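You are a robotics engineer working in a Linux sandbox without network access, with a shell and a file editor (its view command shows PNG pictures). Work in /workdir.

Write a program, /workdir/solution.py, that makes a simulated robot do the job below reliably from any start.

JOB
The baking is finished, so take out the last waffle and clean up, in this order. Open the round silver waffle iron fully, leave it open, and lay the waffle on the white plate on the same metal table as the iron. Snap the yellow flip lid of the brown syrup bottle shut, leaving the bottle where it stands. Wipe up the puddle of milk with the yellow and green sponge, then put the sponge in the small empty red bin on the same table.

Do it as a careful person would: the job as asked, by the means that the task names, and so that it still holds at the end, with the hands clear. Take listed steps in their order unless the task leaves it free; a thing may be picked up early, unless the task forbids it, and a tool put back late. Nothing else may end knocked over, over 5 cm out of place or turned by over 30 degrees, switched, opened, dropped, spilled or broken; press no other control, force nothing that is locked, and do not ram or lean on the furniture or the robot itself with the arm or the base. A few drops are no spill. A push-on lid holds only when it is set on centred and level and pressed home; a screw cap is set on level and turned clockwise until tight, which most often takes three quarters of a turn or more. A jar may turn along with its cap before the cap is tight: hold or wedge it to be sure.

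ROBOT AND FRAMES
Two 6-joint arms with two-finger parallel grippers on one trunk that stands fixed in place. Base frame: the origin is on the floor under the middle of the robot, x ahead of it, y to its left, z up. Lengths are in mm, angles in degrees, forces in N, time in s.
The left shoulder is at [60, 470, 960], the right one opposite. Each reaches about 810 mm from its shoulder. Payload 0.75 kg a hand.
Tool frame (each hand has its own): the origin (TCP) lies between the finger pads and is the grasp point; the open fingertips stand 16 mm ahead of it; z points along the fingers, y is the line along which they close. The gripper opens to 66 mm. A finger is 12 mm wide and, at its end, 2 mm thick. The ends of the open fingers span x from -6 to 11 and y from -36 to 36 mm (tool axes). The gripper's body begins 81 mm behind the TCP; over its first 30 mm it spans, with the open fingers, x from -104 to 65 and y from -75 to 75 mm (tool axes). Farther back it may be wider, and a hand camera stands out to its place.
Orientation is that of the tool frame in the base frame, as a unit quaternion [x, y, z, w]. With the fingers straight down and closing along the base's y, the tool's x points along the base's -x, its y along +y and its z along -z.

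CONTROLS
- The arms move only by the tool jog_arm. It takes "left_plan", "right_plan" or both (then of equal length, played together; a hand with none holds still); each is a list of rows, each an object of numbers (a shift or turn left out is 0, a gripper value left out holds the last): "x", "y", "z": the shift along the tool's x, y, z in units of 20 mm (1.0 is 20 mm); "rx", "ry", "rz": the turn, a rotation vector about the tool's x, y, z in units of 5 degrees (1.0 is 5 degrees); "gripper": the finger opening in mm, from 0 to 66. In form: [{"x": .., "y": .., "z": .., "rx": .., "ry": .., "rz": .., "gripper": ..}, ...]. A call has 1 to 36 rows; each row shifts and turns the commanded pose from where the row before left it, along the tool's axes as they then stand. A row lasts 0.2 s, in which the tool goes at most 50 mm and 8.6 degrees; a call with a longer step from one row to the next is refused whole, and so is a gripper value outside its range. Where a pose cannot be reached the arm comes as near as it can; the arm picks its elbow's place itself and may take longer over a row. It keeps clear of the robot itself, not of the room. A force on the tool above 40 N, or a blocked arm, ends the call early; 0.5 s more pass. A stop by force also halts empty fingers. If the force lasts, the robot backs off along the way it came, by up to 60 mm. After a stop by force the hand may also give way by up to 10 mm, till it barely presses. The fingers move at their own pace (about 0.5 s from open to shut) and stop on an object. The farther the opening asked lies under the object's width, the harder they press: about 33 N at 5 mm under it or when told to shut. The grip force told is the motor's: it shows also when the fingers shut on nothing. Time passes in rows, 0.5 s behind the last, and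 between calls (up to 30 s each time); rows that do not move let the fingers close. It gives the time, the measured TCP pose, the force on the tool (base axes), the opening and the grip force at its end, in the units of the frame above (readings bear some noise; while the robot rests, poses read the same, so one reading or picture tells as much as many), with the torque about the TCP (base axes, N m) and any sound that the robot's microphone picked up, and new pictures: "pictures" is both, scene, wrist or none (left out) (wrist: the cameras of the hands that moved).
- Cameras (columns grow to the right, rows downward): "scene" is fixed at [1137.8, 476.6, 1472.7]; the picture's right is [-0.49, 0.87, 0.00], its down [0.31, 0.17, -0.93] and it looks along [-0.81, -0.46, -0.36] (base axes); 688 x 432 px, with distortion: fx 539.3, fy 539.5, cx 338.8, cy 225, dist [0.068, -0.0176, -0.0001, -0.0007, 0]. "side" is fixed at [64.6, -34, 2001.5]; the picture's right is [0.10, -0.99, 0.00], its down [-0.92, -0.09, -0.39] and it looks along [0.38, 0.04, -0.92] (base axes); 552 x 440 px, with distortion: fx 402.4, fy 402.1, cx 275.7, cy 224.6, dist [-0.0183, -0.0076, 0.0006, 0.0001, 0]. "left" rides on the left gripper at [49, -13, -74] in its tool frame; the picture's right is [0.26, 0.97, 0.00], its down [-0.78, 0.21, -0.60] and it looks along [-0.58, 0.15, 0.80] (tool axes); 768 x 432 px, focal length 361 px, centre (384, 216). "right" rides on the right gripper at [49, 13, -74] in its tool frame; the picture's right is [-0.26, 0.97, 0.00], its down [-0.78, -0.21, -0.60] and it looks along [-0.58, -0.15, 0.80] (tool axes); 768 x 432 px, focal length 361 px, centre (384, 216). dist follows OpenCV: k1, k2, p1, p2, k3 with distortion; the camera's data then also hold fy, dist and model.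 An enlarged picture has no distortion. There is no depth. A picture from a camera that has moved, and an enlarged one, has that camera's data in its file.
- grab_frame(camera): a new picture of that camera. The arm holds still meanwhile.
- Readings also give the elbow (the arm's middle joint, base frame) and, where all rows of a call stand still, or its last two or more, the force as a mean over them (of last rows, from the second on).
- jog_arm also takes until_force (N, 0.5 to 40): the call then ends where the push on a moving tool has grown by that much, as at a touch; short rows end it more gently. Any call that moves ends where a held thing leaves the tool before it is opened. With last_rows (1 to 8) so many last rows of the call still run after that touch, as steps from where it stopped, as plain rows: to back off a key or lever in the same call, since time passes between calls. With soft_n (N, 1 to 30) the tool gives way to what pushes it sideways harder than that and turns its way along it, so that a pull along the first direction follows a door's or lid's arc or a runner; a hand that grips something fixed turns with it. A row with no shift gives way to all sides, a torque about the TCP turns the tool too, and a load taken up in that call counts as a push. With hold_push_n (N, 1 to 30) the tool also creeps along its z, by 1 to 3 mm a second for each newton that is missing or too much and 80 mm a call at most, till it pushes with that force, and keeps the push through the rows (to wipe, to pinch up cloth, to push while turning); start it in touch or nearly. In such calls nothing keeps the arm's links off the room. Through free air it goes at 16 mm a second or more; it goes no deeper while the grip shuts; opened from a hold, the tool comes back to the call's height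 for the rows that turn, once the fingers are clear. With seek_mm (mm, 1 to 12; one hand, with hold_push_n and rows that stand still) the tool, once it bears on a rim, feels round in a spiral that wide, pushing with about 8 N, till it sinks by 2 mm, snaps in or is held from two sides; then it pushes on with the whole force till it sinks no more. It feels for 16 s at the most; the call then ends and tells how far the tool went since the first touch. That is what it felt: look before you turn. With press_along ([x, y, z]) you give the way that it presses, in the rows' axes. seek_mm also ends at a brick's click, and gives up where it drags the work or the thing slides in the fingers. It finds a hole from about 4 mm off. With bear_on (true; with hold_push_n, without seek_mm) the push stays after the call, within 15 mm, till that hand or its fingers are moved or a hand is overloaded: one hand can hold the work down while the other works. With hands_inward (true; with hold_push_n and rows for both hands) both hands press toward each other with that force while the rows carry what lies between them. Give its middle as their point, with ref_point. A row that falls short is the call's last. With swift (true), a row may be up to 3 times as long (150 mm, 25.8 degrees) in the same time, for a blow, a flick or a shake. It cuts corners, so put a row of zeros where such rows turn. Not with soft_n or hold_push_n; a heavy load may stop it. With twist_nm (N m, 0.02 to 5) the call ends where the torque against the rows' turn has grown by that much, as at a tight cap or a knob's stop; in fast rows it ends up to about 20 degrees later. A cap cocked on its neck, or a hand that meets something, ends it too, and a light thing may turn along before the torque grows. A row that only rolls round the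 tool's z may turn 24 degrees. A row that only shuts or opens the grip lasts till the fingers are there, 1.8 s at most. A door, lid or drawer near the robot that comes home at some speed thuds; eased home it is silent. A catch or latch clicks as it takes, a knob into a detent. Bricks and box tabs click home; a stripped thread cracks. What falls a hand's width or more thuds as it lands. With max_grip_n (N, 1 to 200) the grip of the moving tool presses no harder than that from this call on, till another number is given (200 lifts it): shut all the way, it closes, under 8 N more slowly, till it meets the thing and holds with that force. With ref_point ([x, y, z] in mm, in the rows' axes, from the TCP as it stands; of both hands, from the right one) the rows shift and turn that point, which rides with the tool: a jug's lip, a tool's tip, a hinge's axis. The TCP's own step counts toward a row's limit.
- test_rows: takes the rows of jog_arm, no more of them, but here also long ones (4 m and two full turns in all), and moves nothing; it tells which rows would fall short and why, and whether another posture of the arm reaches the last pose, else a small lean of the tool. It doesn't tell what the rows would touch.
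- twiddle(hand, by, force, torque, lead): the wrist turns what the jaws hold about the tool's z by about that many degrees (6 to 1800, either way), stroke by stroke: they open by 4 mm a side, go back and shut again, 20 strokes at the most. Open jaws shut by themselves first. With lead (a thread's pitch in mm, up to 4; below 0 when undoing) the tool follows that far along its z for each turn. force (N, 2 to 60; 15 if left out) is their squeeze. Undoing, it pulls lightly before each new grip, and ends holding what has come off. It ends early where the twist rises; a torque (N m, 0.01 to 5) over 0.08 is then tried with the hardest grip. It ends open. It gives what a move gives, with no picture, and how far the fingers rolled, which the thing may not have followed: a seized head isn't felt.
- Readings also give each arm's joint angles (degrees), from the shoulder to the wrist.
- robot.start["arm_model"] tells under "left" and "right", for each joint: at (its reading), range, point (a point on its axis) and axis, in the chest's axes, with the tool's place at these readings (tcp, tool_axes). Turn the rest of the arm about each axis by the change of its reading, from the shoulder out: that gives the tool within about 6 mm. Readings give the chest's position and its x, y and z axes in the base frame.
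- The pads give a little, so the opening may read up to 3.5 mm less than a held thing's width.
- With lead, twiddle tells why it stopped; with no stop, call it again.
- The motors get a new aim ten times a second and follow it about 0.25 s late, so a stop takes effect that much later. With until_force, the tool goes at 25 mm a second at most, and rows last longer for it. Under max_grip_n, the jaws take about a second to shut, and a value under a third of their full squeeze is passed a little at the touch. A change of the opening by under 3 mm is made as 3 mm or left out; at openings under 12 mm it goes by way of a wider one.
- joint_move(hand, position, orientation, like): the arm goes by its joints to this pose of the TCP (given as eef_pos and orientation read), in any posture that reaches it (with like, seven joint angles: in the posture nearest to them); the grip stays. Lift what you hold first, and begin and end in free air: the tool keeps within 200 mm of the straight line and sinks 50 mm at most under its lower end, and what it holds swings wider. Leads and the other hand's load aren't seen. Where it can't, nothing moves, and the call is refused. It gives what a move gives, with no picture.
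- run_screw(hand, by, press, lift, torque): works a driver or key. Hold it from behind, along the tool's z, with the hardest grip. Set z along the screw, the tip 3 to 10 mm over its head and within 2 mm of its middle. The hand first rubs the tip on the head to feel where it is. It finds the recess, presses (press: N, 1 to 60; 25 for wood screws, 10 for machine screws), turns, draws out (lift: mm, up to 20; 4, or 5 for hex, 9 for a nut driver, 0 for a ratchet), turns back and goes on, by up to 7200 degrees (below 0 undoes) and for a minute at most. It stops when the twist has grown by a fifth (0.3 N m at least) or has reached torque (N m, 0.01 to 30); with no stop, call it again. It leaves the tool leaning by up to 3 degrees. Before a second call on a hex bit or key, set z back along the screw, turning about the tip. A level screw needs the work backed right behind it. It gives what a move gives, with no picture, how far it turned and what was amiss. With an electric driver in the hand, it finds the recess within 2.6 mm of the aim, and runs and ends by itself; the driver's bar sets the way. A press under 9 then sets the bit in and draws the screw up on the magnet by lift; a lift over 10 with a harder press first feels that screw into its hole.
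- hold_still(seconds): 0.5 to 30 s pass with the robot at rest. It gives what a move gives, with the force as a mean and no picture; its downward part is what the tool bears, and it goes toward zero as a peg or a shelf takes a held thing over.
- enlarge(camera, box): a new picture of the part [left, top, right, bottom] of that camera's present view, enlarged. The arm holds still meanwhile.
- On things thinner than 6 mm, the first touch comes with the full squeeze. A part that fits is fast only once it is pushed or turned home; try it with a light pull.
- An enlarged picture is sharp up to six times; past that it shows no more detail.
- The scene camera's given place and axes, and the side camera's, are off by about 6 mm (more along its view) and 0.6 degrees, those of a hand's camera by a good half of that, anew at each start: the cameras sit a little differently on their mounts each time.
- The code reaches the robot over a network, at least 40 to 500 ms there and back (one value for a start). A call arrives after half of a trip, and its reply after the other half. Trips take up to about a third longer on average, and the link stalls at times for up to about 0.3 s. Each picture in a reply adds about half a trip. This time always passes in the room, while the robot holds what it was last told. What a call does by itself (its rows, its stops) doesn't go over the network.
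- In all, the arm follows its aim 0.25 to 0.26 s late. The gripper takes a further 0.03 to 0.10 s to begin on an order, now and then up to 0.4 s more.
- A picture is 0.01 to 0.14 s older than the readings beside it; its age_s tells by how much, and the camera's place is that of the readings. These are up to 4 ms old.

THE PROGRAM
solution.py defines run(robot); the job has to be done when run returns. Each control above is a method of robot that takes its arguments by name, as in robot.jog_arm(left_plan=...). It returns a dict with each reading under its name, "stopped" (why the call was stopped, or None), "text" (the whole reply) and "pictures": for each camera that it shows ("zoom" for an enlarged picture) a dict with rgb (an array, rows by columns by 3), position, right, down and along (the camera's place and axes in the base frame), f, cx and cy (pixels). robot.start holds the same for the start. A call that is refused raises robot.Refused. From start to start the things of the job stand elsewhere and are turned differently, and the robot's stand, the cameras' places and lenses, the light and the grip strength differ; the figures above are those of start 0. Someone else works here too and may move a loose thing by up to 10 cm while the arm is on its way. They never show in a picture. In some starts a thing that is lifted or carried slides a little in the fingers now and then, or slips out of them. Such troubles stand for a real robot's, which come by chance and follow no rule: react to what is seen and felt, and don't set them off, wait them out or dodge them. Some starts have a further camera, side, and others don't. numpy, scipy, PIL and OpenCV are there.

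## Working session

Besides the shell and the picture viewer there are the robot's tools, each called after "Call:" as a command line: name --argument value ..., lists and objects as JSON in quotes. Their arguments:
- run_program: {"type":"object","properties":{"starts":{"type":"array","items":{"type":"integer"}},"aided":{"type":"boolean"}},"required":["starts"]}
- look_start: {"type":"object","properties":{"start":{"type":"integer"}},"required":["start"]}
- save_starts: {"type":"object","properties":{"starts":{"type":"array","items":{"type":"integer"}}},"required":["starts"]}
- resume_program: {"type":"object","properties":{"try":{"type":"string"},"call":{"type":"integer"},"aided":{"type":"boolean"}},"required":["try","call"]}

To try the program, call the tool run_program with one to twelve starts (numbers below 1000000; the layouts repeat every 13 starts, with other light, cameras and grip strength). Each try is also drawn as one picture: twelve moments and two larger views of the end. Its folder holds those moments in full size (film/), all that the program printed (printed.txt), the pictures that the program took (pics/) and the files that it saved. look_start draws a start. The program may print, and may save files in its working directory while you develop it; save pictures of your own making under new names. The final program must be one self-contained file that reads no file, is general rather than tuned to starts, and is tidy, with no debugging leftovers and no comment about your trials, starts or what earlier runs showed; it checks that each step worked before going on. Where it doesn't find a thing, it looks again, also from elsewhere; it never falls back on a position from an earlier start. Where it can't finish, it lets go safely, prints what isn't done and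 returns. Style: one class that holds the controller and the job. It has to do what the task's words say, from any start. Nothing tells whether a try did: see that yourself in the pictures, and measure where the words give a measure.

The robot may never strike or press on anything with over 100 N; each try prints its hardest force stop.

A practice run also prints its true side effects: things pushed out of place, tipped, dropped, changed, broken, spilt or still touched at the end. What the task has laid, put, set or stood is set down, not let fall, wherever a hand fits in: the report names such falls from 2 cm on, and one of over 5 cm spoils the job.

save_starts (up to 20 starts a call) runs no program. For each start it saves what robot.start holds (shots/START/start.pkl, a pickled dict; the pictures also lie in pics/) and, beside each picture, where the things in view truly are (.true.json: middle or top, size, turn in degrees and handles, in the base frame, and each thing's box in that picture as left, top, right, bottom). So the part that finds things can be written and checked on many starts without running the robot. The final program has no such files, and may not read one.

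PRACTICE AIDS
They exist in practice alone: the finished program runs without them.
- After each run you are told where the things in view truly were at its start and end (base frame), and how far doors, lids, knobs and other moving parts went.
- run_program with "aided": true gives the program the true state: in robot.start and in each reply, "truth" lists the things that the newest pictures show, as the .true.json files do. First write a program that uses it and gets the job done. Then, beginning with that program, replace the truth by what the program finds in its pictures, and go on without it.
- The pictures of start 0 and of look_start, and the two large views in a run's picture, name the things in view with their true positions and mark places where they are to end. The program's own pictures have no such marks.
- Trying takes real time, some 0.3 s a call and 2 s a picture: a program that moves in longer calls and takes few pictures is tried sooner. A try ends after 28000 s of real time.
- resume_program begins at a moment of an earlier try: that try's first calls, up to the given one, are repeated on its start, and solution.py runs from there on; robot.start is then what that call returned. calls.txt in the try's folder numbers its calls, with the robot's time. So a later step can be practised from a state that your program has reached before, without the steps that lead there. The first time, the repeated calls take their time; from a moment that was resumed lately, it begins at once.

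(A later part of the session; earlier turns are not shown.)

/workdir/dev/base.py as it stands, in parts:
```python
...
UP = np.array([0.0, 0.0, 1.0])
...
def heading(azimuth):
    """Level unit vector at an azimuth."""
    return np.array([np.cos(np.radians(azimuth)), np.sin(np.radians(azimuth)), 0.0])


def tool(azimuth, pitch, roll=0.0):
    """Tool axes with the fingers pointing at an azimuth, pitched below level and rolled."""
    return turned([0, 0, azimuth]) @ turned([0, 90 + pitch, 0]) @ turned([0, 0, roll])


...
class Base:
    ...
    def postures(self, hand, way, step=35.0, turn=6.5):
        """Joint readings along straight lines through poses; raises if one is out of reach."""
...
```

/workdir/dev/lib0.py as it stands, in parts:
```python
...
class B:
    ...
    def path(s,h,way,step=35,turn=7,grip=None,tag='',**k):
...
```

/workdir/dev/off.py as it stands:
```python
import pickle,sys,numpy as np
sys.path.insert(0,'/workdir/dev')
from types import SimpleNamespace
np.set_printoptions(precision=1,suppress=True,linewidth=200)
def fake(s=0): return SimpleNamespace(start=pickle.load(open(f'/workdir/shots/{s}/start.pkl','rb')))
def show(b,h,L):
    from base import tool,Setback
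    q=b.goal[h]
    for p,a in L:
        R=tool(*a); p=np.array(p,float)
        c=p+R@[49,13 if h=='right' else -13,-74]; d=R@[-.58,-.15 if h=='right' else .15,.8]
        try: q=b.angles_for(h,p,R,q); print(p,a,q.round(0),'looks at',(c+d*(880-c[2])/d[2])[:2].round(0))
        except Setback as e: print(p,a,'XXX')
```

```bash
cd /workdir && cat > /tmp/t.py <<'E'
import sys; sys.path.insert(0,'dev')
from off import *
from base import *
b=Base(fake())
tip=lambda g:np.array([2,g/2,16])
for y,pl in((-100,(395,70)),(-150,(374,98)),(-100,(392,193))):
  for dz in (-22,):
    print(y,dz); b.goal['left']=np.array([57,27,62,-3,56,96.]); c=np.array([490,y,890.]); u=heading(-52); P=np.array([*pl,850.]); v=heading(-52+dz)
    for p,az,pitch,g in[(c-85*u+60*UP,-52,42,40),(c-85*u+24*UP,-52,55,40),(c-66*u,-52,55,40),(c-56*u,-52,42,10),(c-58*u+10*UP,-52+dz*.7,33,10),(c-58*u+24*UP,-52+dz,18,10),(c-28*u+22*UP,-52+dz,18,20),(c-50*u+90*UP,-52+dz,22,10),(c-60*u+150*UP,-52+dz,22,10),(P+30*v+190*UP,-52+dz,22,10),(P+90*UP,-52+dz,25,10),(P-45*v+22*UP,-52+dz,36,10),(P-115*v+60*UP,-52+dz,42,20)]:
        R=tool(az,pitch,-90)
        try: Q=np.array(b.postures('left',[(p-R@tip(g),R)],10,2)); b.goal['left']=Q[-1]; print(Q[-1].round(0),abs(Q[:,4]).min().round(0))
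        except Setback as e: print(e)
E
python3 /tmp/t.py
```

```text
-100 -22
[53. 28. 78. -2. 25. 92.] 25.0
[53. 37. 65. -1. 43. 91.] 28.0
[53. 43. 59. -1. 43. 91.] 43.0
[53. 37. 78. -3. 17. 93.] 17.0
[48. 36. 83. 72. 17.  7.] 13.0
[ 44.  38.  89. 116.  32. -40.] 18.0
[ 44.  42.  79. 109.  30. -31.] 30.0
[44. 32. 81. 86. 27. -8.] 27.0
[44. 26. 79. 72. 29.  9.] 27.0
[ 39.   8. 106.  87.  32. -11.] 29.0
[ 37.  14. 118. 107.  35. -38.] 32.0
[ 35.  16. 123. 100.  32. -38.] 32.0
[ 28.   2. 129.  72.  34. -14.] 31.0
-150 -22
[56. 37. 64. -6. 32. 98.] 32.0
[56. 48. 45. -3. 52. 95.] 34.0
[56. 56. 35. -3. 55. 95.] 53.0
[ 56.  45.  62.  -8.  25. 100.] 25.0
[51. 43. 70. 51. 17. 31.] 16.0
[ 48.  43.  77. 112.  27. -32.] 17.0
[ 48.  49.  65.  99.  25. -19.] 25.0
[48. 39. 68. 75. 25.  6.] 24.0
[48. 34. 66. 61. 28. 22.] 25.0
[ 38.   2. 114.  89.  33. -14.] 27.0
[ 35.   9. 125. 109.  37. -42.] 33.0
[ 32.  12. 130. 103.  33. -43.] 33.0
[ 25.  -3. 135.  73.  36. -17.] 33.0
-100 -22
[53. 28. 78. -2. 25. 92.] 25.0
[53. 37. 65. -1. 43. 91.] 28.0
[53. 43. 59. -1. 43. 91.] 43.0
[53. 37. 78. -3. 17. 93.] 17.0
[48. 36. 83. 72. 17.  7.] 13.0
[ 44.  38.  89. 116.  32. -40.] 18.0
[ 44.  42.  79. 109.  30. -31.] 30.0
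[44. 32. 81. 86. 27. -8.] 27.0
[44. 26. 79. 72. 29.  9.] 27.0
[ 22.  -3. 120.  84.  48. -17.] 29.0
[ 18.   6. 131.  96.  49. -41.] 48.0
[ 14.   9. 135.  89.  45. -44.] 45.0
[  4.  -4. 136.  65.  50. -25.] 45.0
```

```bash
cd /workdir && cat dev/base.py
```

```text
from itertools import combinations
from types import SimpleNamespace

import cv2
import numpy as np
from scipy.optimize import least_squares
from scipy.spatial import ConvexHull
from scipy.spatial.transform import Rotation

HANDS = ("left", "right")
JOINTS = [0, 1, 3, 4, 5, 6]
UP = np.array([0.0, 0.0, 1.0])
FINGER_CORNERS = np.array([[8.0, -33.5, 16.0], [8.0, 33.5, 16.0]])
CIRCLE = np.array([[np.cos(a), np.sin(a), 0.0] for a in np.radians(np.arange(0, 360, 5))])


def turned(vector):
    """Rotation matrix of a rotation vector in degrees."""
    return cv2.Rodrigues(np.radians(np.asarray(vector, float)))[0]


def turn_of(matrix):
    """Rotation vector, in degrees, of a rotation matrix."""
    return Rotation.from_matrix(matrix).as_rotvec(degrees=True)


def heading(azimuth):
    """Level unit vector at an azimuth."""
    return np.array([np.cos(np.radians(azimuth)), np.sin(np.radians(azimuth)), 0.0])


def tool(azimuth, pitch, roll=0.0):
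    """Tool axes with the fingers pointing at an azimuth, pitched below level and rolled."""
    return turned([0, 0, azimuth]) @ turned([0, 90 + pitch, 0]) @ turned([0, 0, roll])


def soften(residuals, scale):
    """Residuals whose squares grow only slowly for outliers."""
    return np.sign(residuals) * scale * np.sqrt(np.log1p((residuals / scale) ** 2))


def disc(radius, bottom, top):
    """Points around a round slab."""
    return np.vstack([radius * CIRCLE[::2] + height * UP for height in (bottom, top)])


def block(length, width, corner, bottom, top):
    """Points around a block with rounded corners."""
    arc = (CIRCLE[::3] @ turned([0, 0, 7.5]))
    outline = corner * arc + np.sign(arc) * [length / 2 - corner, width / 2 - corner, 0]
    return np.vstack([outline + height * UP for height in (bottom, top)])


def flip_cap(angle):
    """The bottle's cap, with its hinge on the x side and its lid open by an angle."""
    hinge = np.array([19.0, 0.0, 167.0])
    lid = [disc(18.7, 166.2, 174.3), block(6, 14, 0.5, 168, 170) - [20, 0, 0]]
    return [disc(18.7, 151.2, 164.6)] + [hinge + (part - hinge) @ turned([0, angle, 0]).T for part in lid]


CELL = 2.0
GRID = np.stack(np.meshgrid(np.arange(160, 860, CELL), np.arange(-620, 620, CELL), 0.0), -1)[:, :, 0]
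PLATE_RADIUS, PLATE_RIM = 99.5, 19.0
SPONGE = SimpleNamespace(name="sponge", colour=(100, 165, 0.35, 30), height=30, size=70, roughness=2.5,
                         shape=lambda: [block(92.5, 62.5, 7, 26.5, 30)], guesses=[[20], [80], [140]])
BIN = SimpleNamespace(name="bin", colour=(-20, 12, 0.45, 35), height=40, size=100, roughness=3.0,
                      shape=lambda: [np.vstack([block(144, 73, 2, 0, 1), block(148.5, 81, 2, 53, 54)])], guesses=[[10], [55], [100], [145]])
CAP = SimpleNamespace(name="bottle", colour=(38, 62, 0.4, 70), height=166, size=40, roughness=2.0,
                      shape=flip_cap, guesses=[[yaw, 70] for yaw in (30, 120, 210, 300)] + [[90, 5]])
WAFFLE = SimpleNamespace(name="waffle", colour=(20, 41, 0.45, 75), height=40, size=150, roughness=6.0,
                         shape=lambda top: [disc(83, top - 10, top - 3)], guesses=[[1, 50]])


class Setback(Exception):
    """A step did not work out."""


class Base:
    def __init__(self, robot):
        self.robot = robot
        self.reading = dict(robot.start)
        self.model = robot.start["arm_model"]
        self.chest = np.array(robot.start["chest position"], float)
        self.error = {hand: np.zeros(12) for hand in HANDS}
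        self.shift = {hand: np.zeros(3) for hand in HANDS}
        self.lead, self.command, self.goal = {}, {}, {}
        self.mount, self.optics, self.fingers, self.white = {}, {}, {}, {}
        for hand in HANDS:
            self.adopt_pose(hand, sag=0.4)
            picture = robot.start["pictures"][hand]
            position, axes = self.pose(hand)
            facing = np.transpose([picture["right"], picture["down"], picture["along"]])
            self.mount[hand] = axes.T @ (picture["position"] - position), axes.T @ facing
            self.optics[hand] = np.array([[picture["f"], 0, picture["cx"] - 0.5],
                                          [0, picture["f"], picture["cy"] - 0.5], [0, 0, 1]])

    # ---------------------------------------------------------------- kinematics

    def chain(self, hand, angles):
        """Tool position, tool axes and Jacobian (per degree) at six joint angles."""
        model = self.model[hand]
        axes, origin, pivots, hinges = np.eye(3), self.chest, [], []
        for joint, angle in zip(JOINTS, angles):
            point, axis = np.array(model["point"][joint]), np.array(model["axis"][joint])
            pivots.append(origin + axes @ point)
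            hinges.append(axes @ axis)
            axes = axes @ turned(axis * (angle - model["at"][joint]))
            origin = pivots[-1] - axes @ point
        position = origin + axes @ model["tcp"]
        jacobian = np.vstack([np.radians(np.cross(hinges, position - pivots)).T, np.transpose(hinges)])
        return position, axes @ Rotation.from_matrix(np.transpose(model["tool_axes"])).as_matrix(), jacobian

    def solve(self, hand, position, axes, angles):
        """Joint angles near the given ones at which the model has this pose."""
        for _ in range(25):
            at, facing, jacobian = self.chain(hand, angles)
            miss = np.r_[position - at, turn_of(axes @ facing.T)]
            if np.abs(miss).max() < 0.01:
                break
            step = np.linalg.solve(jacobian.T @ jacobian + 1e-3 * np.eye(6), jacobian.T @ miss)
            angles = angles + step * min(1.0, 15 / np.abs(step).max())
        return angles

    def angles(self, hand):
        """Joint angles as read, freed of noise by the steadier pose reading."""
        axes = Rotation.from_quat(self.reading[hand + "_orientation"]).as_matrix()
        rough = np.array(self.reading[hand + "_joint angles"], float)[JOINTS]
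        return self.solve(hand, np.array(self.reading[hand + "_eef_pos"], float), axes, rough)

    def pose(self, hand, angles=None):
        """Calibrated tool pose at these joint readings (the present ones if none are given)."""
        angles = self.angles(hand) if angles is None else angles
        position, axes, _ = self.chain(hand, angles + self.error[hand][:6])
        return position + self.shift[hand], axes

    def angles_for(self, hand, position, axes, near):
        """Joint readings at which the tool truly has this pose."""
        offsets = self.error[hand][:6]
        angles = self.solve(hand, position - self.shift[hand], axes, near + offsets) - offsets
        low, high = np.array(self.model[hand]["range"])[JOINTS].T
        within = np.all((angles > low + [2, 2, 10, 2, 2, 2]) & (angles < high - 2))
        if not within or np.linalg.norm(self.pose(hand, angles)[0] - position) > 1:
            raise Setback(f"the {hand} hand cannot reach {np.round(position)}")
        return angles

    # -------------------------------------------------------------------- motion

    def adopt_pose(self, hand, sag=0.0):
        """Take the measured pose as the commanded one."""
        self.goal[hand] = self.angles(hand)
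        self.lead[hand] = np.array([0, 0, -sag, 0, 0, 0.0])
        self.command[hand] = self.chain(hand, self.goal[hand] + self.lead[hand])[:2]

    def drag(self, hand, angles, way):
        """How far each joint trails its command while it turns that way."""
        reach = np.linalg.norm((self.chain(hand, angles)[0] - self.chest - self.model[hand]["point"][0])[:2])
        return np.where(way > 0, [0.2, 0.2, 0.2, 0.6, 0.3, 0.2], [-0.3, -0.0046 * reach, -0.9, -0.35, -0.3, -0.3])

    def rows_to(self, hand, angles, opening=None):
        """Rows that take the command to these joint angles."""
        (start, facing), (position, axes, _) = self.command[hand], self.chain(hand, angles)
        turn = turn_of(facing.T @ axes)
        count = int(max(np.linalg.norm(position - start) / 49, np.linalg.norm(turn) / 8.4)) + 1
        rows = []
        for i in range(count):
            shift = (facing @ turned(turn * i / count)).T @ (position - start)
            values = np.r_[shift / 20, turn / 5] / count
            rows.append(dict(zip(("x", "y", "z", "rx", "ry", "rz"), values.tolist())))
            if opening is not None:
                rows[-1]["gripper"] = float(opening)
        self.command[hand] = position, axes
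        return rows

    def play(self, hand, rows, **options):
        """Play rows; False if the arm was stopped on the way."""
        for first in range(0, len(rows), 36):
            reply = self.robot.jog_arm(**{hand + "_plan": rows[first:first + 36]}, **options)
            self.reading.update(reply)
            if reply["stopped"] or "out of reach" in reply["text"]:
                print('STOP', reply['stopped'], [l for l in reply['text'].splitlines() if not l.startswith(('left_','right_','chest','time'))])
                self.adopt_pose(hand)
                return False
        return True

    def move(self, hand, way, step=35.0, turn=6.5, opening=None, **options):
        """Go through poses on straight lines, with the command ahead by the joints' drag."""
        rows = []
        for angles in self.postures(hand, way, step, turn):
            change = angles - self.goal[hand]
            self.lead[hand] += (self.drag(hand, angles, change) - self.lead[hand]) * (1 - np.exp(-np.abs(change) / 0.3))
            self.goal[hand] = angles
            rows += self.rows_to(hand, angles + self.lead[hand], opening)
        return self.play(hand, rows, **options)

    def postures(self, hand, way, step=35.0, turn=6.5):
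        """Joint readings along straight lines through poses; raises if one is out of reach."""
        chain = [self.goal[hand]]
        start, facing = self.pose(hand, chain[0])
        for position, axes in way:
            swing = turn_of(facing.T @ axes)
            count = int(max(np.linalg.norm(position - start) / step, np.linalg.norm(swing) / turn)) + 1
            for part in np.arange(1, count + 1) / count:
                chain.append(self.angles_for(hand, start + part * (position - start), facing @ turned(part * swing), chain[-1]))
            start, facing = np.array(position, float), axes
        return chain[1:]

    def settle(self, hand, within=1.2):
        """In free air, correct the command until the tool rests at its goal."""
        goal = self.goal[hand]
        for _ in range(5):
            angles = self.angles(hand)
            if np.linalg.norm(self.pose(hand, goal)[0] - self.pose(hand, angles)[0]) < within:
                break
            miss = goal - angles
            least = 0.7 * self.drag(hand, goal, miss)
            lead = self.lead[hand] + 0.8 * miss
            self.lead[hand] = np.where((np.abs(miss) > 0.12) & (np.sign(miss) * (least - lead) > 0), least, lead)
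            if not self.play(hand, self.rows_to(hand, goal + self.lead[hand])):
                break

    # -------------------------------------------------------------------- vision

    def look(self, hand):
        """A new picture from a hand's camera, with the posture in which it was taken."""
        self.reading.update(self.robot.hold_still(seconds=0.5))
        picture = self.robot.grab_frame(camera=hand)["pictures"][hand]
        return self.placed(SimpleNamespace(hand=hand, angles=self.angles(hand), rgb=picture["rgb"]))

    def lens(self, hand):
        """Calibrated place and axes of a hand's camera in the tool frame."""
        place, axes = self.mount[hand]
        return place + self.error[hand][6:9], axes @ turned(self.error[hand][9:12])

    def placed(self, view):
        """Give a view its camera's place and the matrix that takes directions to pixels."""
        position, axes = self.pose(view.hand, view.angles)
        place, facing = self.lens(view.hand)
        view.eye = position + axes @ place
        view.matrix = self.optics[view.hand] @ (axes @ facing).T
        return view

    @staticmethod
    def project(view, points):
        """Pixels of points."""
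        pixels = (points - view.eye) @ view.matrix.T
        return pixels[..., :2] / np.maximum(pixels[..., 2:], 1.0)

    @staticmethod
    def rays(view, pixels):
        """Unit directions through pixels."""
        back = np.linalg.inv(view.matrix)
        rays = pixels @ back[:, :2].T + back[:, 2]
        return rays / np.linalg.norm(rays, axis=-1, keepdims=True)

    def at_height(self, view, pixels, height):
        """The points at a height that pixels show."""
        rays = self.rays(view, pixels)
        return view.eye + rays * (height - view.eye[2]) / np.minimum(rays[..., 2:], -0.02)

    def gaps(self, one, other, pixels, partners):
        """By how many pixels the rays of matched features miss each other."""
        base = other.eye - one.eye
        first, second = self.rays(one, pixels), self.rays(other, partners)
        spread = np.sqrt((np.cross(base, first) ** 2 + np.cross(base, second) ** 2).sum(1))
        return self.optics[one.hand][0, 0] * (np.cross(base, first) * second).sum(1) / spread

    def matched_features(self, views):
        """Features that pairs of views share."""
        sift, found, pairs = cv2.SIFT_create(1500, contrastThreshold=0.02), [], []
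        for view in views:
            grey = cv2.GaussianBlur(cv2.cvtColor(view.rgb, cv2.COLOR_RGB2GRAY), (0, 0), 0.7)
            keys, marks = sift.detectAndCompute(grey, np.uint8(~self.fingers[view.hand]))
            if len(keys) < 10:
                continue
            pixels = np.array([key.pt for key in keys])
            for other, its_pixels, its_marks in found:
                best = [a for a, b in cv2.BFMatcher().knnMatch(marks, its_marks, 2) if a.distance < 0.7 * b.distance]
                here, there = pixels[[m.queryIdx for m in best]], its_pixels[[m.trainIdx for m in best]]
                likely = np.abs(self.gaps(view, other, here, there)) < 25
                if likely.sum() > 8:
                    pairs.append((view, other, here[likely], there[likely]))
            found.append((view, pixels, marks))
        return pairs

    def finger_corners(self, hand, views):
        """Mark the open fingers, which are dark in all views, and give the pixels of their corners."""
        bright = np.sort([view.rgb.max(2) for view in views], 0)[-2]
        dark = cv2.medianBlur(bright, 3) < 0.35 * np.median(bright)
        _, labels, stats, middles = cv2.connectedComponentsWithStats(np.uint8(dark))
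        both = sorted(1 + np.argsort(stats[1:, 4])[-2:], key=lambda label: middles[label, 0])
        self.fingers[hand] = cv2.dilate(np.uint8(np.isin(labels, both)), np.ones((9, 9), np.uint8)) > 0
        corners = []
        for label, inward in zip(both, (0.6, -0.6)):
            pixels = np.argwhere(labels == label)[:, ::-1]
            corners.append(pixels[np.argmax(pixels @ [inward, -1])])
        return np.array(corners)

    def calibrate(self, hand, views):
        """Fit the joints' offsets and the camera's mount so that the views agree with each other."""
        corners = self.finger_corners(hand, views)
        pairs = self.matched_features(views)
        expected = np.array([0.3, 0.3, 0.3, 3, 3, 3, 3, 3, 3, 0.2, 0.2, 0.2])

        def misfit(error, scale):
            self.error[hand] = error
            for view in views:
                self.placed(view)
            place, facing = self.lens(hand)
            tips = self.project(SimpleNamespace(eye=place, matrix=self.optics[hand] @ facing.T), FINGER_CORNERS)
            gaps = np.concatenate([self.gaps(*pair) for pair in pairs])
            return np.r_[soften(gaps, scale), soften((tips - corners).ravel(), 10.0), error / expected]

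        for scale in (5.0, 2.0, 0.8):
            self.error[hand] = least_squares(misfit, self.error[hand], args=(scale,), max_nfev=12, x_scale=expected).x
        print(hand,self.error[hand],sum(len(p[2]) for p in pairs),np.median(np.abs(np.concatenate([self.gaps(*pair) for pair in pairs]))).round(2))
        upright = [view.angles for view in views if self.pose(hand, view.angles)[1][2, 2] < -0.9]
        self.shift[hand] += np.mean([self.chain(hand, at)[0] - self.pose(hand, at)[0] for at in upright], 0)
        for view in views:
            self.placed(view)
        samples = np.concatenate([view.rgb[::4, ::4].reshape(-1, 3) for view in views]).astype(float)
        pale = samples[(samples.min(1) > 70) & (samples.max(1) < np.minimum(235, 1.5 * samples.min(1)))]
        self.white[hand] = np.median(pale / pale.mean(1, keepdims=True), 0)

    def colours(self, view, blur=0.8):
        """Smoothed and white-balanced red, green and blue of a view."""
        smooth = cv2.GaussianBlur(view.rgb.astype(np.float32), (0, 0), blur)
        return np.float32(smooth / self.white[view.hand] + 4).transpose(2, 0, 1)

    def lamp_spots(self, view, sign):
        """Middle and radius, in pixels, of small red (sign 1) or green (-1) spots on bright metal."""
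        red, green, blue = self.colours(view)
        tint = sign * np.log(red / green)
        metal = (np.abs(np.log(red / blue)) < 0.3) & (np.abs(tint) < 0.12) & (green > 45) & ~self.fingers[view.hand]
        spots = []
        for outline in cv2.findContours(np.uint8((tint > 0.11) & (red + green > 70)), cv2.RETR_EXTERNAL, 1)[0]:
            area = cv2.contourArea(outline)
            if not 12 < area < 2500:
                continue
            middle, sizes, _ = cv2.fitEllipse(outline)
            radius = max(sizes) / 2
            ring = np.int32(middle + (1.3 * radius + 2) * CIRCLE[:, :2])
            if min(sizes) > 0.8 * radius and area > 0.7 * np.prod(sizes) and np.all((ring >= 0) & (ring < metal.shape[::-1])):
                if metal[ring[:, 1], ring[:, 0]].mean() > 0.9:
                    spots.append((np.array(middle), radius))
        return spots

    def lamp_place(self, views, sign):
        """The point at which the most views agree on a lamp of that colour, or None."""
        sights = [(view, *spot) for view in views for spot in self.lamp_spots(view, sign)]

        def meeting(some):
            across = [np.eye(3) - np.outer(*[self.rays(view, pixel)] * 2) for view, pixel, _ in some]
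            return np.linalg.lstsq(np.vstack(across), np.hstack([a @ s[0].eye for a, s in zip(across, some)]), rcond=None)[0]

        def agrees(point, view, pixel, radius):
            size = radius * (view.matrix[2] @ (point - view.eye)) / self.optics[view.hand][0, 0]
            return np.linalg.norm(self.project(view, point) - pixel) < 0.6 * radius and 4 < size < 10

        best = []
        for pair in combinations(sights, 2):
            if pair[0][0] is not pair[1][0]:
                point = meeting(pair)
                best = max(best, [sight for sight in sights if agrees(point, *sight)], key=len)
        return meeting(best) if len(best) >= 3 else None

    def coloured(self, view, colour):
        """Mask of the pixels with a hue in a range and a least saturation and brightness."""
        low, high, saturation, brightness = colour
        hue, rich, value = cv2.split(cv2.cvtColor(cv2.merge(list(self.colours(view))), cv2.COLOR_RGB2HSV))
        mask = ((hue - low) % 360 < high - low) & (rich > saturation) & (value > brightness)
        return cv2.morphologyEx(np.uint8(mask), cv2.MORPH_OPEN, np.ones((3, 3), np.uint8))

    def from_above(self, view, image, height):
        """An image laid over the grid of the work area at a height above the table, and where that is in view."""
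        pixels = np.float32(self.project(view, GRID + (self.table + height) * UP))
        seen = cv2.remap(np.uint8(~self.fingers[view.hand]), pixels, None, cv2.INTER_NEAREST) > 0
        return cv2.remap(np.float32(image), pixels, None, cv2.INTER_LINEAR, borderMode=cv2.BORDER_REPLICATE), seen

    def outlines(self, views, colour, height, size):
        """The place where the views best agree on a patch of colour, and its free outline in each of them."""
        masks = [self.coloured(view, colour) for view in views]
        votes = 0.0
        for view, mask in zip(views, masks):
            hits, seen = self.from_above(view, mask, height)
            votes = votes + seen * (hits - 0.3)
        votes = cv2.GaussianBlur(np.float32(votes), (0, 0), size / 4 / CELL)
        middle = GRID.reshape(-1, 3)[votes.argmax()] + (self.table + height) * UP
        found = []
        for view, mask in zip(views, masks) if votes.max() > 0.1 else ():
            near = self.project(view, middle + np.vstack([CIRCLE[::6] * size * part for part in (0.2, 0.45)]))
            edges = [edge[:, 0] for edge in cv2.findContours(mask, cv2.RETR_EXTERNAL, cv2.CHAIN_APPROX_NONE)[0]
                     if len(edge) > 40 and any(cv2.pointPolygonTest(edge, tuple(p), True) > -12 for p in near)]
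            if edges:
                edge = np.vstack(edges)[::3]
                inside = np.all((edge > 1) & (edge < np.array(mask.shape[::-1]) - 2), 1)
                edge = edge[inside & ~self.fingers[view.hand][edge[:, 1], edge[:, 0]]]
                found += [(view, edge)] if len(edge) > 10 else []
        return middle, found

    def off_outline(self, view, parts, pixels):
        """How many mm pixels lie outside the outline of a body made of convex parts."""
        sides = [ConvexHull(self.project(view, part), qhull_options="QJ").equations for part in parts]
        scale = view.matrix[2] @ (parts[0].mean(0) - view.eye) / self.optics[view.hand][0, 0]
        return scale * np.min([(pixels @ side[:, :2].T + side[:, 2]).max(1) for side in sides], 0)

    def locate(self, views, thing):
        """Fit a thing's shape to its outlines: its foot, its yaw and any further measure, or None."""
        middle, outlines = self.outlines(views, thing.colour, thing.height, thing.size)
        if not outlines:
            return None

        def misfit(state):
            foot, axes = np.r_[state[:2], self.table], turned([0, 0, state[2]])
            parts = [foot + part @ axes.T for part in thing.shape(*state[3:])]
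            return np.concatenate([self.off_outline(view, parts, edge) for view, edge in outlines])

        rough = [least_squares(misfit, np.r_[middle[:2], guess], loss="soft_l1", f_scale=2, diff_step=1e-4, max_nfev=15)
                 for guess in thing.guesses]
        best = min(rough, key=lambda fit: fit.cost)
        best = least_squares(misfit, best.x, loss="cauchy", diff_step=1e-4, max_nfev=25)
        print('  ',thing.name,best.x,len(best.fun),np.mean(np.abs(best.fun) < thing.roughness).round(2))
        if len(best.fun) < 30 or np.mean(np.abs(best.fun) < thing.roughness) < 0.55:
            return None
        return SimpleNamespace(foot=np.r_[best.x[:2], self.table], yaw=best.x[2], measure=best.x[-1])

    def plate_in(self, views):
        """The middle of the plate's foot, from the round edge of its rim, or None."""
        ring = np.zeros((2, 105, 105), np.float32)
        for angle in np.radians(np.arange(0, 360, 0.5)):
            column, row = np.rint(52 + PLATE_RADIUS / CELL * np.array([np.cos(angle), np.sin(angle)])).astype(int)
            ring[:, row, column] += np.array([np.cos(2 * angle), np.sin(2 * angle)]) / 720
        brim = np.float32(np.abs(np.hypot(*np.mgrid[-52:53, -52:53]) * CELL - PLATE_RADIUS + 8) < 4)
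        score = 0.0
        for view in views:
            light, seen = self.from_above(view, self.colours(view).mean(0), PLATE_RIM)
            smooth = cv2.GaussianBlur(np.log(light), (0, 0), 0.8)
            down, across = np.gradient(smooth)
            slope = cv2.erode(np.uint8(seen), np.ones((5, 5))) * (across + 1j * down) ** 2 / (across ** 2 + down ** 2 + 1e-4)
            round_edge = cv2.filter2D(np.float32(slope.real), -1, ring[0]) + cv2.filter2D(np.float32(slope.imag), -1, ring[1])
            dark = np.float32(seen & (light < 0.55 * np.percentile(view.rgb, 95)))
            score = score + round_edge - cv2.filter2D(dark, -1, brim / brim.sum())
        best=GRID.reshape(-1, 3)[score.argmax()]
        print('   plate',best[:2],round(score.max()/len(views),2),round(score[np.linalg.norm(GRID-best,axis=2)>30].max()/len(views),2))
        return GRID.reshape(-1, 3)[score.argmax()] + self.table * UP if score.max() > 0.35 * len(views) ** 0.5 else None
```

```bash
cd /workdir && cat dev/job.py dev/dbg.py dev/e7.py dev/e8.py dev/off.py; ls dev runs | head -120
```

```text
TIP = np.array([2.0, 33.0, 16.0])
SURVEY = {
    "right": [(420, -400, 1150, 90, 90, 0), (330, -350, 1150, 55, 90, 0), (280, -340, 1150, 15, 90, 0),
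              (200, -280, 1230, 35, 85, 0), (280, -220, 1150, 15, 90, 0), (280, -110, 1150, 15, 90, 0),
              (300, -130, 1130, -20, 90, 0), (280, -150, 1150, 30, 75, 30), (300, -160, 1150, 15, 75, -30),
              (340, -130, 1150, -5, 65, -70), (330, -130, 1140, -10, 45, -95), (300, -140, 1140, -10, 25, -110)],
    "left": [(280, 280, 1150, -15, 90, 0), (280, 110, 1150, -15, 90, 0), (300, 110, 1100, -55, 90, 0),
             (400, 160, 1080, -90, 90, 0), (300, 250, 1180, -60, 85, 0), (350, 160, 1100, -20, 65, 45),
             (280, 140, 1120, -5, 45, 85), (330, 60, 1100, -60, 75, -10), (340, 20, 1100, -75, 62, -50),
             (370, -20, 1100, -65, 52, -85), (380, 60, 1100, -80, 35, -95)]}
REST = {"right": (300, -420, 1160, 0, 90, 0), "left": (300, 380, 1160, 0, 90, 0)}


class Job(Base):
    def visit(self, hand, *places):
        """Go through places given as x, y, z, azimuth, pitch and roll."""
        return self.move(hand, [(np.array(place[:3], float), tool(*place[3:])) for place in places])

    def reach(self, hand, point, way, **options):
        """Move so that a point of the tool frame goes through the way's positions."""
        return self.move(hand, [(position - axes @ point, axes) for position, axes in way], **options)

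    def where(self, hand, point):
        """Where a point of the tool frame is now."""
        position, axes = self.pose(hand)
        return position + axes @ point

    def survey(self, hand):
        views = []
        for place in SURVEY[hand]:
            self.visit(hand, place)
            views.append(self.look(hand))
        self.calibrate(hand, views)
        return views

    def iron_in(self, views):
        red, green = self.lamp_place(views, 1), self.lamp_place(views, -1)
        if red is None or green is None or abs(np.linalg.norm(red - green) - 36.5) > 4:
            return None
        yaw = np.degrees(np.arctan2(green[0] - red[0], red[1] - green[1]))
        return SimpleNamespace(hinge=(red + green) / 2 + 182.5 * heading(yaw) - 38.3 * UP, yaw=yaw)

    def open_iron(self):
        iron = self.iron

        def under_lip(angle, radius):
            arm = radius * (np.sin(np.radians(angle)) * UP - np.cos(np.radians(angle)) * heading(iron.yaw))
            axes = tool(iron.yaw + np.interp(angle, [30, 80], [5, 32]), np.interp(angle, [0, 45, 100], [10, 25, 15]), -90)
            return iron.hinge + arm + 22 * heading(iron.yaw + 90), axes

        before, axes = under_lip(0, 285)
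        self.reach("right", TIP, [(before + 190 * UP - 20 * heading(iron.yaw), axes), (before, axes)])
        self.settle("right")
        self.reach("right", TIP, [under_lip(0, 250)], step=8)
        self.dbg('in')
        extra = 0.0
        for angle in (6, 14, 26, 38, 50, 62, 74, 84, 93, 102):
            self.reach("right", TIP, [under_lip(angle, 251 + extra)], step=14)
            arm = self.where("right", TIP) - iron.hinge
            extra = np.clip(extra + 0.6 * (251 - np.hypot(arm @ heading(iron.yaw), arm[2])), -6, 6)
            self.dbg(angle,round(extra,1))
        end, axes = under_lip(102, 251)
        self.reach("right", TIP, [(end + 30 * UP - 8 * heading(iron.yaw), axes), (end + 45 * UP - 100 * heading(iron.yaw + 30), axes)], step=15)
        self.dbg('off')

    def look_at(self, hand, target, distance, azimuth, pitch=90, roll=0):
        """Look at a point between the fingers, leaning the hand farther if it cannot get there."""
        place, facing = self.lens(hand)
        sight = place + distance * facing @ [0.0, -0.2, 0.98]
        for lean in range(0, 40, 6):
            axes = tool(azimuth, pitch - lean, roll)
            way = [(target - axes @ sight, axes)]
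            if self.can_follow(hand, way):
                self.move(hand, way)
                break
        return self.look(hand)

    def can_follow(self, hand, way):
        try:
            return self.postures(hand, way)[-1][2] > 30
        except Setback:
            return False

    def notch_of(self, view, waffle, near):
        """Azimuth, close to a given one, that leads into the waffle through a notch, and the radius there."""
        edge = np.vstack([edge for _, edge in self.outlines([view], WAFFLE.colour, waffle.measure, WAFFLE.size)[1]])
        inward = waffle.foot - self.at_height(view, edge, self.table + waffle.measure - 5)
        radii = np.hypot(inward[:, 0], inward[:, 1])
        aside = (np.degrees(np.arctan2(inward[:, 1], inward[:, 0])) - near + 180) % 360 - 180
        best = np.argmin(np.where(np.abs(aside) < 20, radii, np.inf))
        return near + aside[best], radii[best]

    def pinch(self, middle, azimuth, radius):
        """Set the lower fingertip down beside the waffle, work it against the edge and shut on that."""
        inward = heading(azimuth)
        steep, flat = tool(azimuth, 55, -90), tool(azimuth, 42, -90)
        beside = middle - (radius + 9) * inward
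        self.reach("left", TIP, [(beside + 90 * UP, steep), (beside + 26 * UP, steep)], opening=66)
        self.settle("left")
        self.reach("left", TIP, [(beside - 2 * UP, steep)], step=6)
        self.wdbg('down')
        self.reach("left", TIP, [(middle - 66 * inward - 3 * UP, steep)], step=4)
        self.wdbg('in')
        under = middle - 60 * inward - 2 * UP
        self.reach("left", TIP, [(under, flat)], turn=2)
        self.wdbg('flat')
        for opening in (50, 36, 26, 18, 8, 0):
            self.reach("left", [2, max(opening, 10) / 2, 16], [(under, flat)], step=4, opening=opening, max_grip_n=5.5)
            self.wdbg(opening)
        return under
import pickle,glob
np.set_printoptions(precision=1,suppress=True,linewidth=200)
class X(Job):
    def T(s,cam='side'):
        return {t['name']:t for t in s.robot.grab_frame(camera=cam).get('truth',[])}
    def dbg(s,*a): pass
    def wdbg(s,*a):
        T=s.T('left'); w=T.get('waffle') or s.T().get('waffle',{}); g=s.reading['left_opening']; t=s.where('left',np.array([2,g/2,16]))-s.mid; u=heading(s.az)
        print(*a,'r %.1f z %.1f'%(t@u,t[2]),'g',g,s.reading['left_gripper_force'],w.get('centre'),w.get('top_z'),T.get('waffle iron',{}).get('centre'))
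    def save(s,name,*extra):
        pickle.dump(({k:v for k,v in vars(s).items() if k!='robot'},*extra),open(f'state{name}.pkl','wb'))
def resumed(robot,pattern):
    for f in glob.glob(f'/workdir/runs/{pattern}/state*.pkl'):
        st=pickle.load(open(f,'rb'))
        if abs(st[0]['reading']['time']-robot.start['time'])<.15 and np.allclose(st[0]['reading']['left_eef_pos']+st[0]['reading']['right_eef_pos'],robot.start['left_eef_pos']+robot.start['right_eef_pos'],atol=1):
            b=X.__new__(X); vars(b).update(st[0]); b.robot=robot; return (b,*st[1:])
    raise Exception('no state %s'%robot.start['time'])
import pickle
np.set_printoptions(precision=1,suppress=True,linewidth=200)
class X(Job):
    def T(s,cam='side'):
        return {t['name']:t for t in s.robot.grab_frame(camera=cam)['truth']}
    def dbg(s,*a): pass
    def wdbg(s,*a):
        T=s.T('left'); w=T.get('waffle') or s.T().get('waffle',{}); g=s.reading['left_opening']; t=s.where('left',np.array([2,g/2,16]))-s.mid; u=heading(s.az)
        print(*a,'r %.1f z %.1f'%(t@u,t[2]),'g',g,s.reading['left_gripper_force'],w.get('centre'),w.get('top_z'),T.get('waffle iron',{}).get('centre'))
def run(robot):
    b=X(robot)
    V=b.survey('left'); il=b.iron_in(V); b.visit('left',REST['left'])
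    V=b.survey('right'); b.iron=b.iron_in(V); b.shift['left']+=b.iron.hinge-il.hinge; b.table=b.iron.hinge[2]-56
    b.open_iron(); b.visit('right',REST['right'])
    c=b.iron.hinge-116*heading(b.iron.yaw)
    b.visit('left',(280,130,1150,-20,90,0)); plate=b.plate_in([b.look('left')])
    V=[b.look_at('left',c,300,-60,75,-10),b.look_at('left',c,230,-55,60,-70)]
    w=b.locate(V,WAFFLE); b.az,r=b.notch_of(V[1],w,-52); print(b.az,r); b.mid=w.foot+40*UP
    pickle.dump(({k:v for k,v in vars(b).items() if k!='robot'},V,b.T()),open('state.pkl','wb'))
    p=b.pinch(b.mid,b.az,r); u=heading(b.az); T=np.array([2,2,16.])
    for back,up,pitch in((3,22,35),(5,60,30),(5,120,25),(10,185,25)):
        b.reach('left',T,[(p-back*u+up*UP,tool(b.az,pitch,-90))],step=10); b.wdbg('up')
    b.robot.grab_frame(camera='scene')
    b.reach('left',T,[(plate+35*u+215*UP,tool(b.az,25,-90))],step=12); b.mid=plate; b.wdbg('over')
    for r,z,pitch in((35,165,25),(5,125,25),(-35,85,28),(-62,45,35),(-68,22,40)):
        b.reach('left',T,[(plate+r*u+z*UP,tool(b.az,pitch,-90))],step=10); b.wdbg('lay')
    b.reach('left',np.array([2,11,16.]),[(plate-69*u+19*UP,tool(b.az,42,-90))],step=4,opening=22); b.wdbg('open')
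    b.reach('left',np.array([2,11,16.]),[(plate-92*u+28*UP,tool(b.az,45,-90)),(plate-125*u+70*UP,tool(b.az,45,-90))],step=6); b.wdbg('out'); print(b.T()['side plate']['centre'])
def run(robot):
    b,V,_=resumed(robot,'019_*')
    w=b.locate(V,WAFFLE); b.az,r=b.notch_of(V[1],w,-52); b.mid=mid=w.foot+40*UP; u=heading(b.az)
    steep,flat=tool(b.az,55,-90),tool(b.az,42,-90); tip=lambda g:np.array([2,g/2,16])
    p=mid-(r+8)*u
    b.reach('left',tip(40),[(p+60*UP,flat),(p+24*UP,steep)],opening=40); b.settle('left')
    b.reach('left',tip(40),[(p+4*u-2*UP,steep),(mid-66*u-3*UP,steep)],step=5); b.wdbg('in')
    p=mid-56*u-2*UP
    b.reach('left',tip(40),[(p,flat)],turn=2); b.wdbg('flat')
    for g in(29,19): b.reach('left',tip(g),[(p,flat)],step=4,opening=g)
    b.wdbg('19')
    b.reach('left',tip(17),[(p,flat)],opening=5.5); b.wdbg('shut')
    def hold():
        L=[]
        for i in range(4): o=robot.hold_still(seconds=.7); L.append((o['left_opening'],o['left_gripper_force']))
        print(L)
    hold()
    for back,up in((0,15),(0,30),(3,60),(10,120)):
        b.reach('left',tip(4),[(p-back*u+up*UP,flat)],step=10); b.wdbg('up')
    hold()
    b.reach("left",tip(4),[(p-70*u+170*UP,flat)],step=15); b.wdbg("hang")
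    for i in range(3): robot.hold_still(seconds=10); hold(); b.wdbg("hang")
import pickle,sys,numpy as np
sys.path.insert(0,'/workdir/dev')
from types import SimpleNamespace
np.set_printoptions(precision=1,suppress=True,linewidth=200)
def fake(s=0): return SimpleNamespace(start=pickle.load(open(f'/workdir/shots/{s}/start.pkl','rb')))
def show(b,h,L):
    from base import tool,Setback
    q=b.goal[h]
    for p,a in L:
        R=tool(*a); p=np.array(p,float)
        c=p+R@[49,13 if h=='right' else -13,-74]; d=R@[-.58,-.15 if h=='right' else .15,.8]
        try: q=b.angles_for(h,p,R,q); print(p,a,q.round(0),'looks at',(c+d*(880-c[2])/d[2])[:2].round(0))
        except Setback as e: print(p,a,'XXX')
dev:
ba.py
ba2.py
ba3.py
base.py
c1.py
c2.py
c3.py
c4.py
dbg.py
e1.py
e2.py
e3.py
e4.py
e5.py
e6.py
e7.py
e8.py
job.py
k1.py
kin.py
lag.py
lag2.py
lag3.py
lib0.py
m.py
mont.py
off.py
ov.py
tab.py
vis.py

runs:
004_start14
004_start34
005_start34
006_start14
007_start34
008_start42
009_start42
010_start42
011_start42
012_start42
013_start14
014_start14
015_start10
015_start16
015_start2
015_start21
015_start4
015_start7
016_start10
016_start16
016_start2
016_start21
016_start4
016_start7
017_start10
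017_start21
017_start4
017_start7
018_start10
018_start21
018_start4
019_start10
019_start21
019_start4
020_start4
021_start21
022_start4
```

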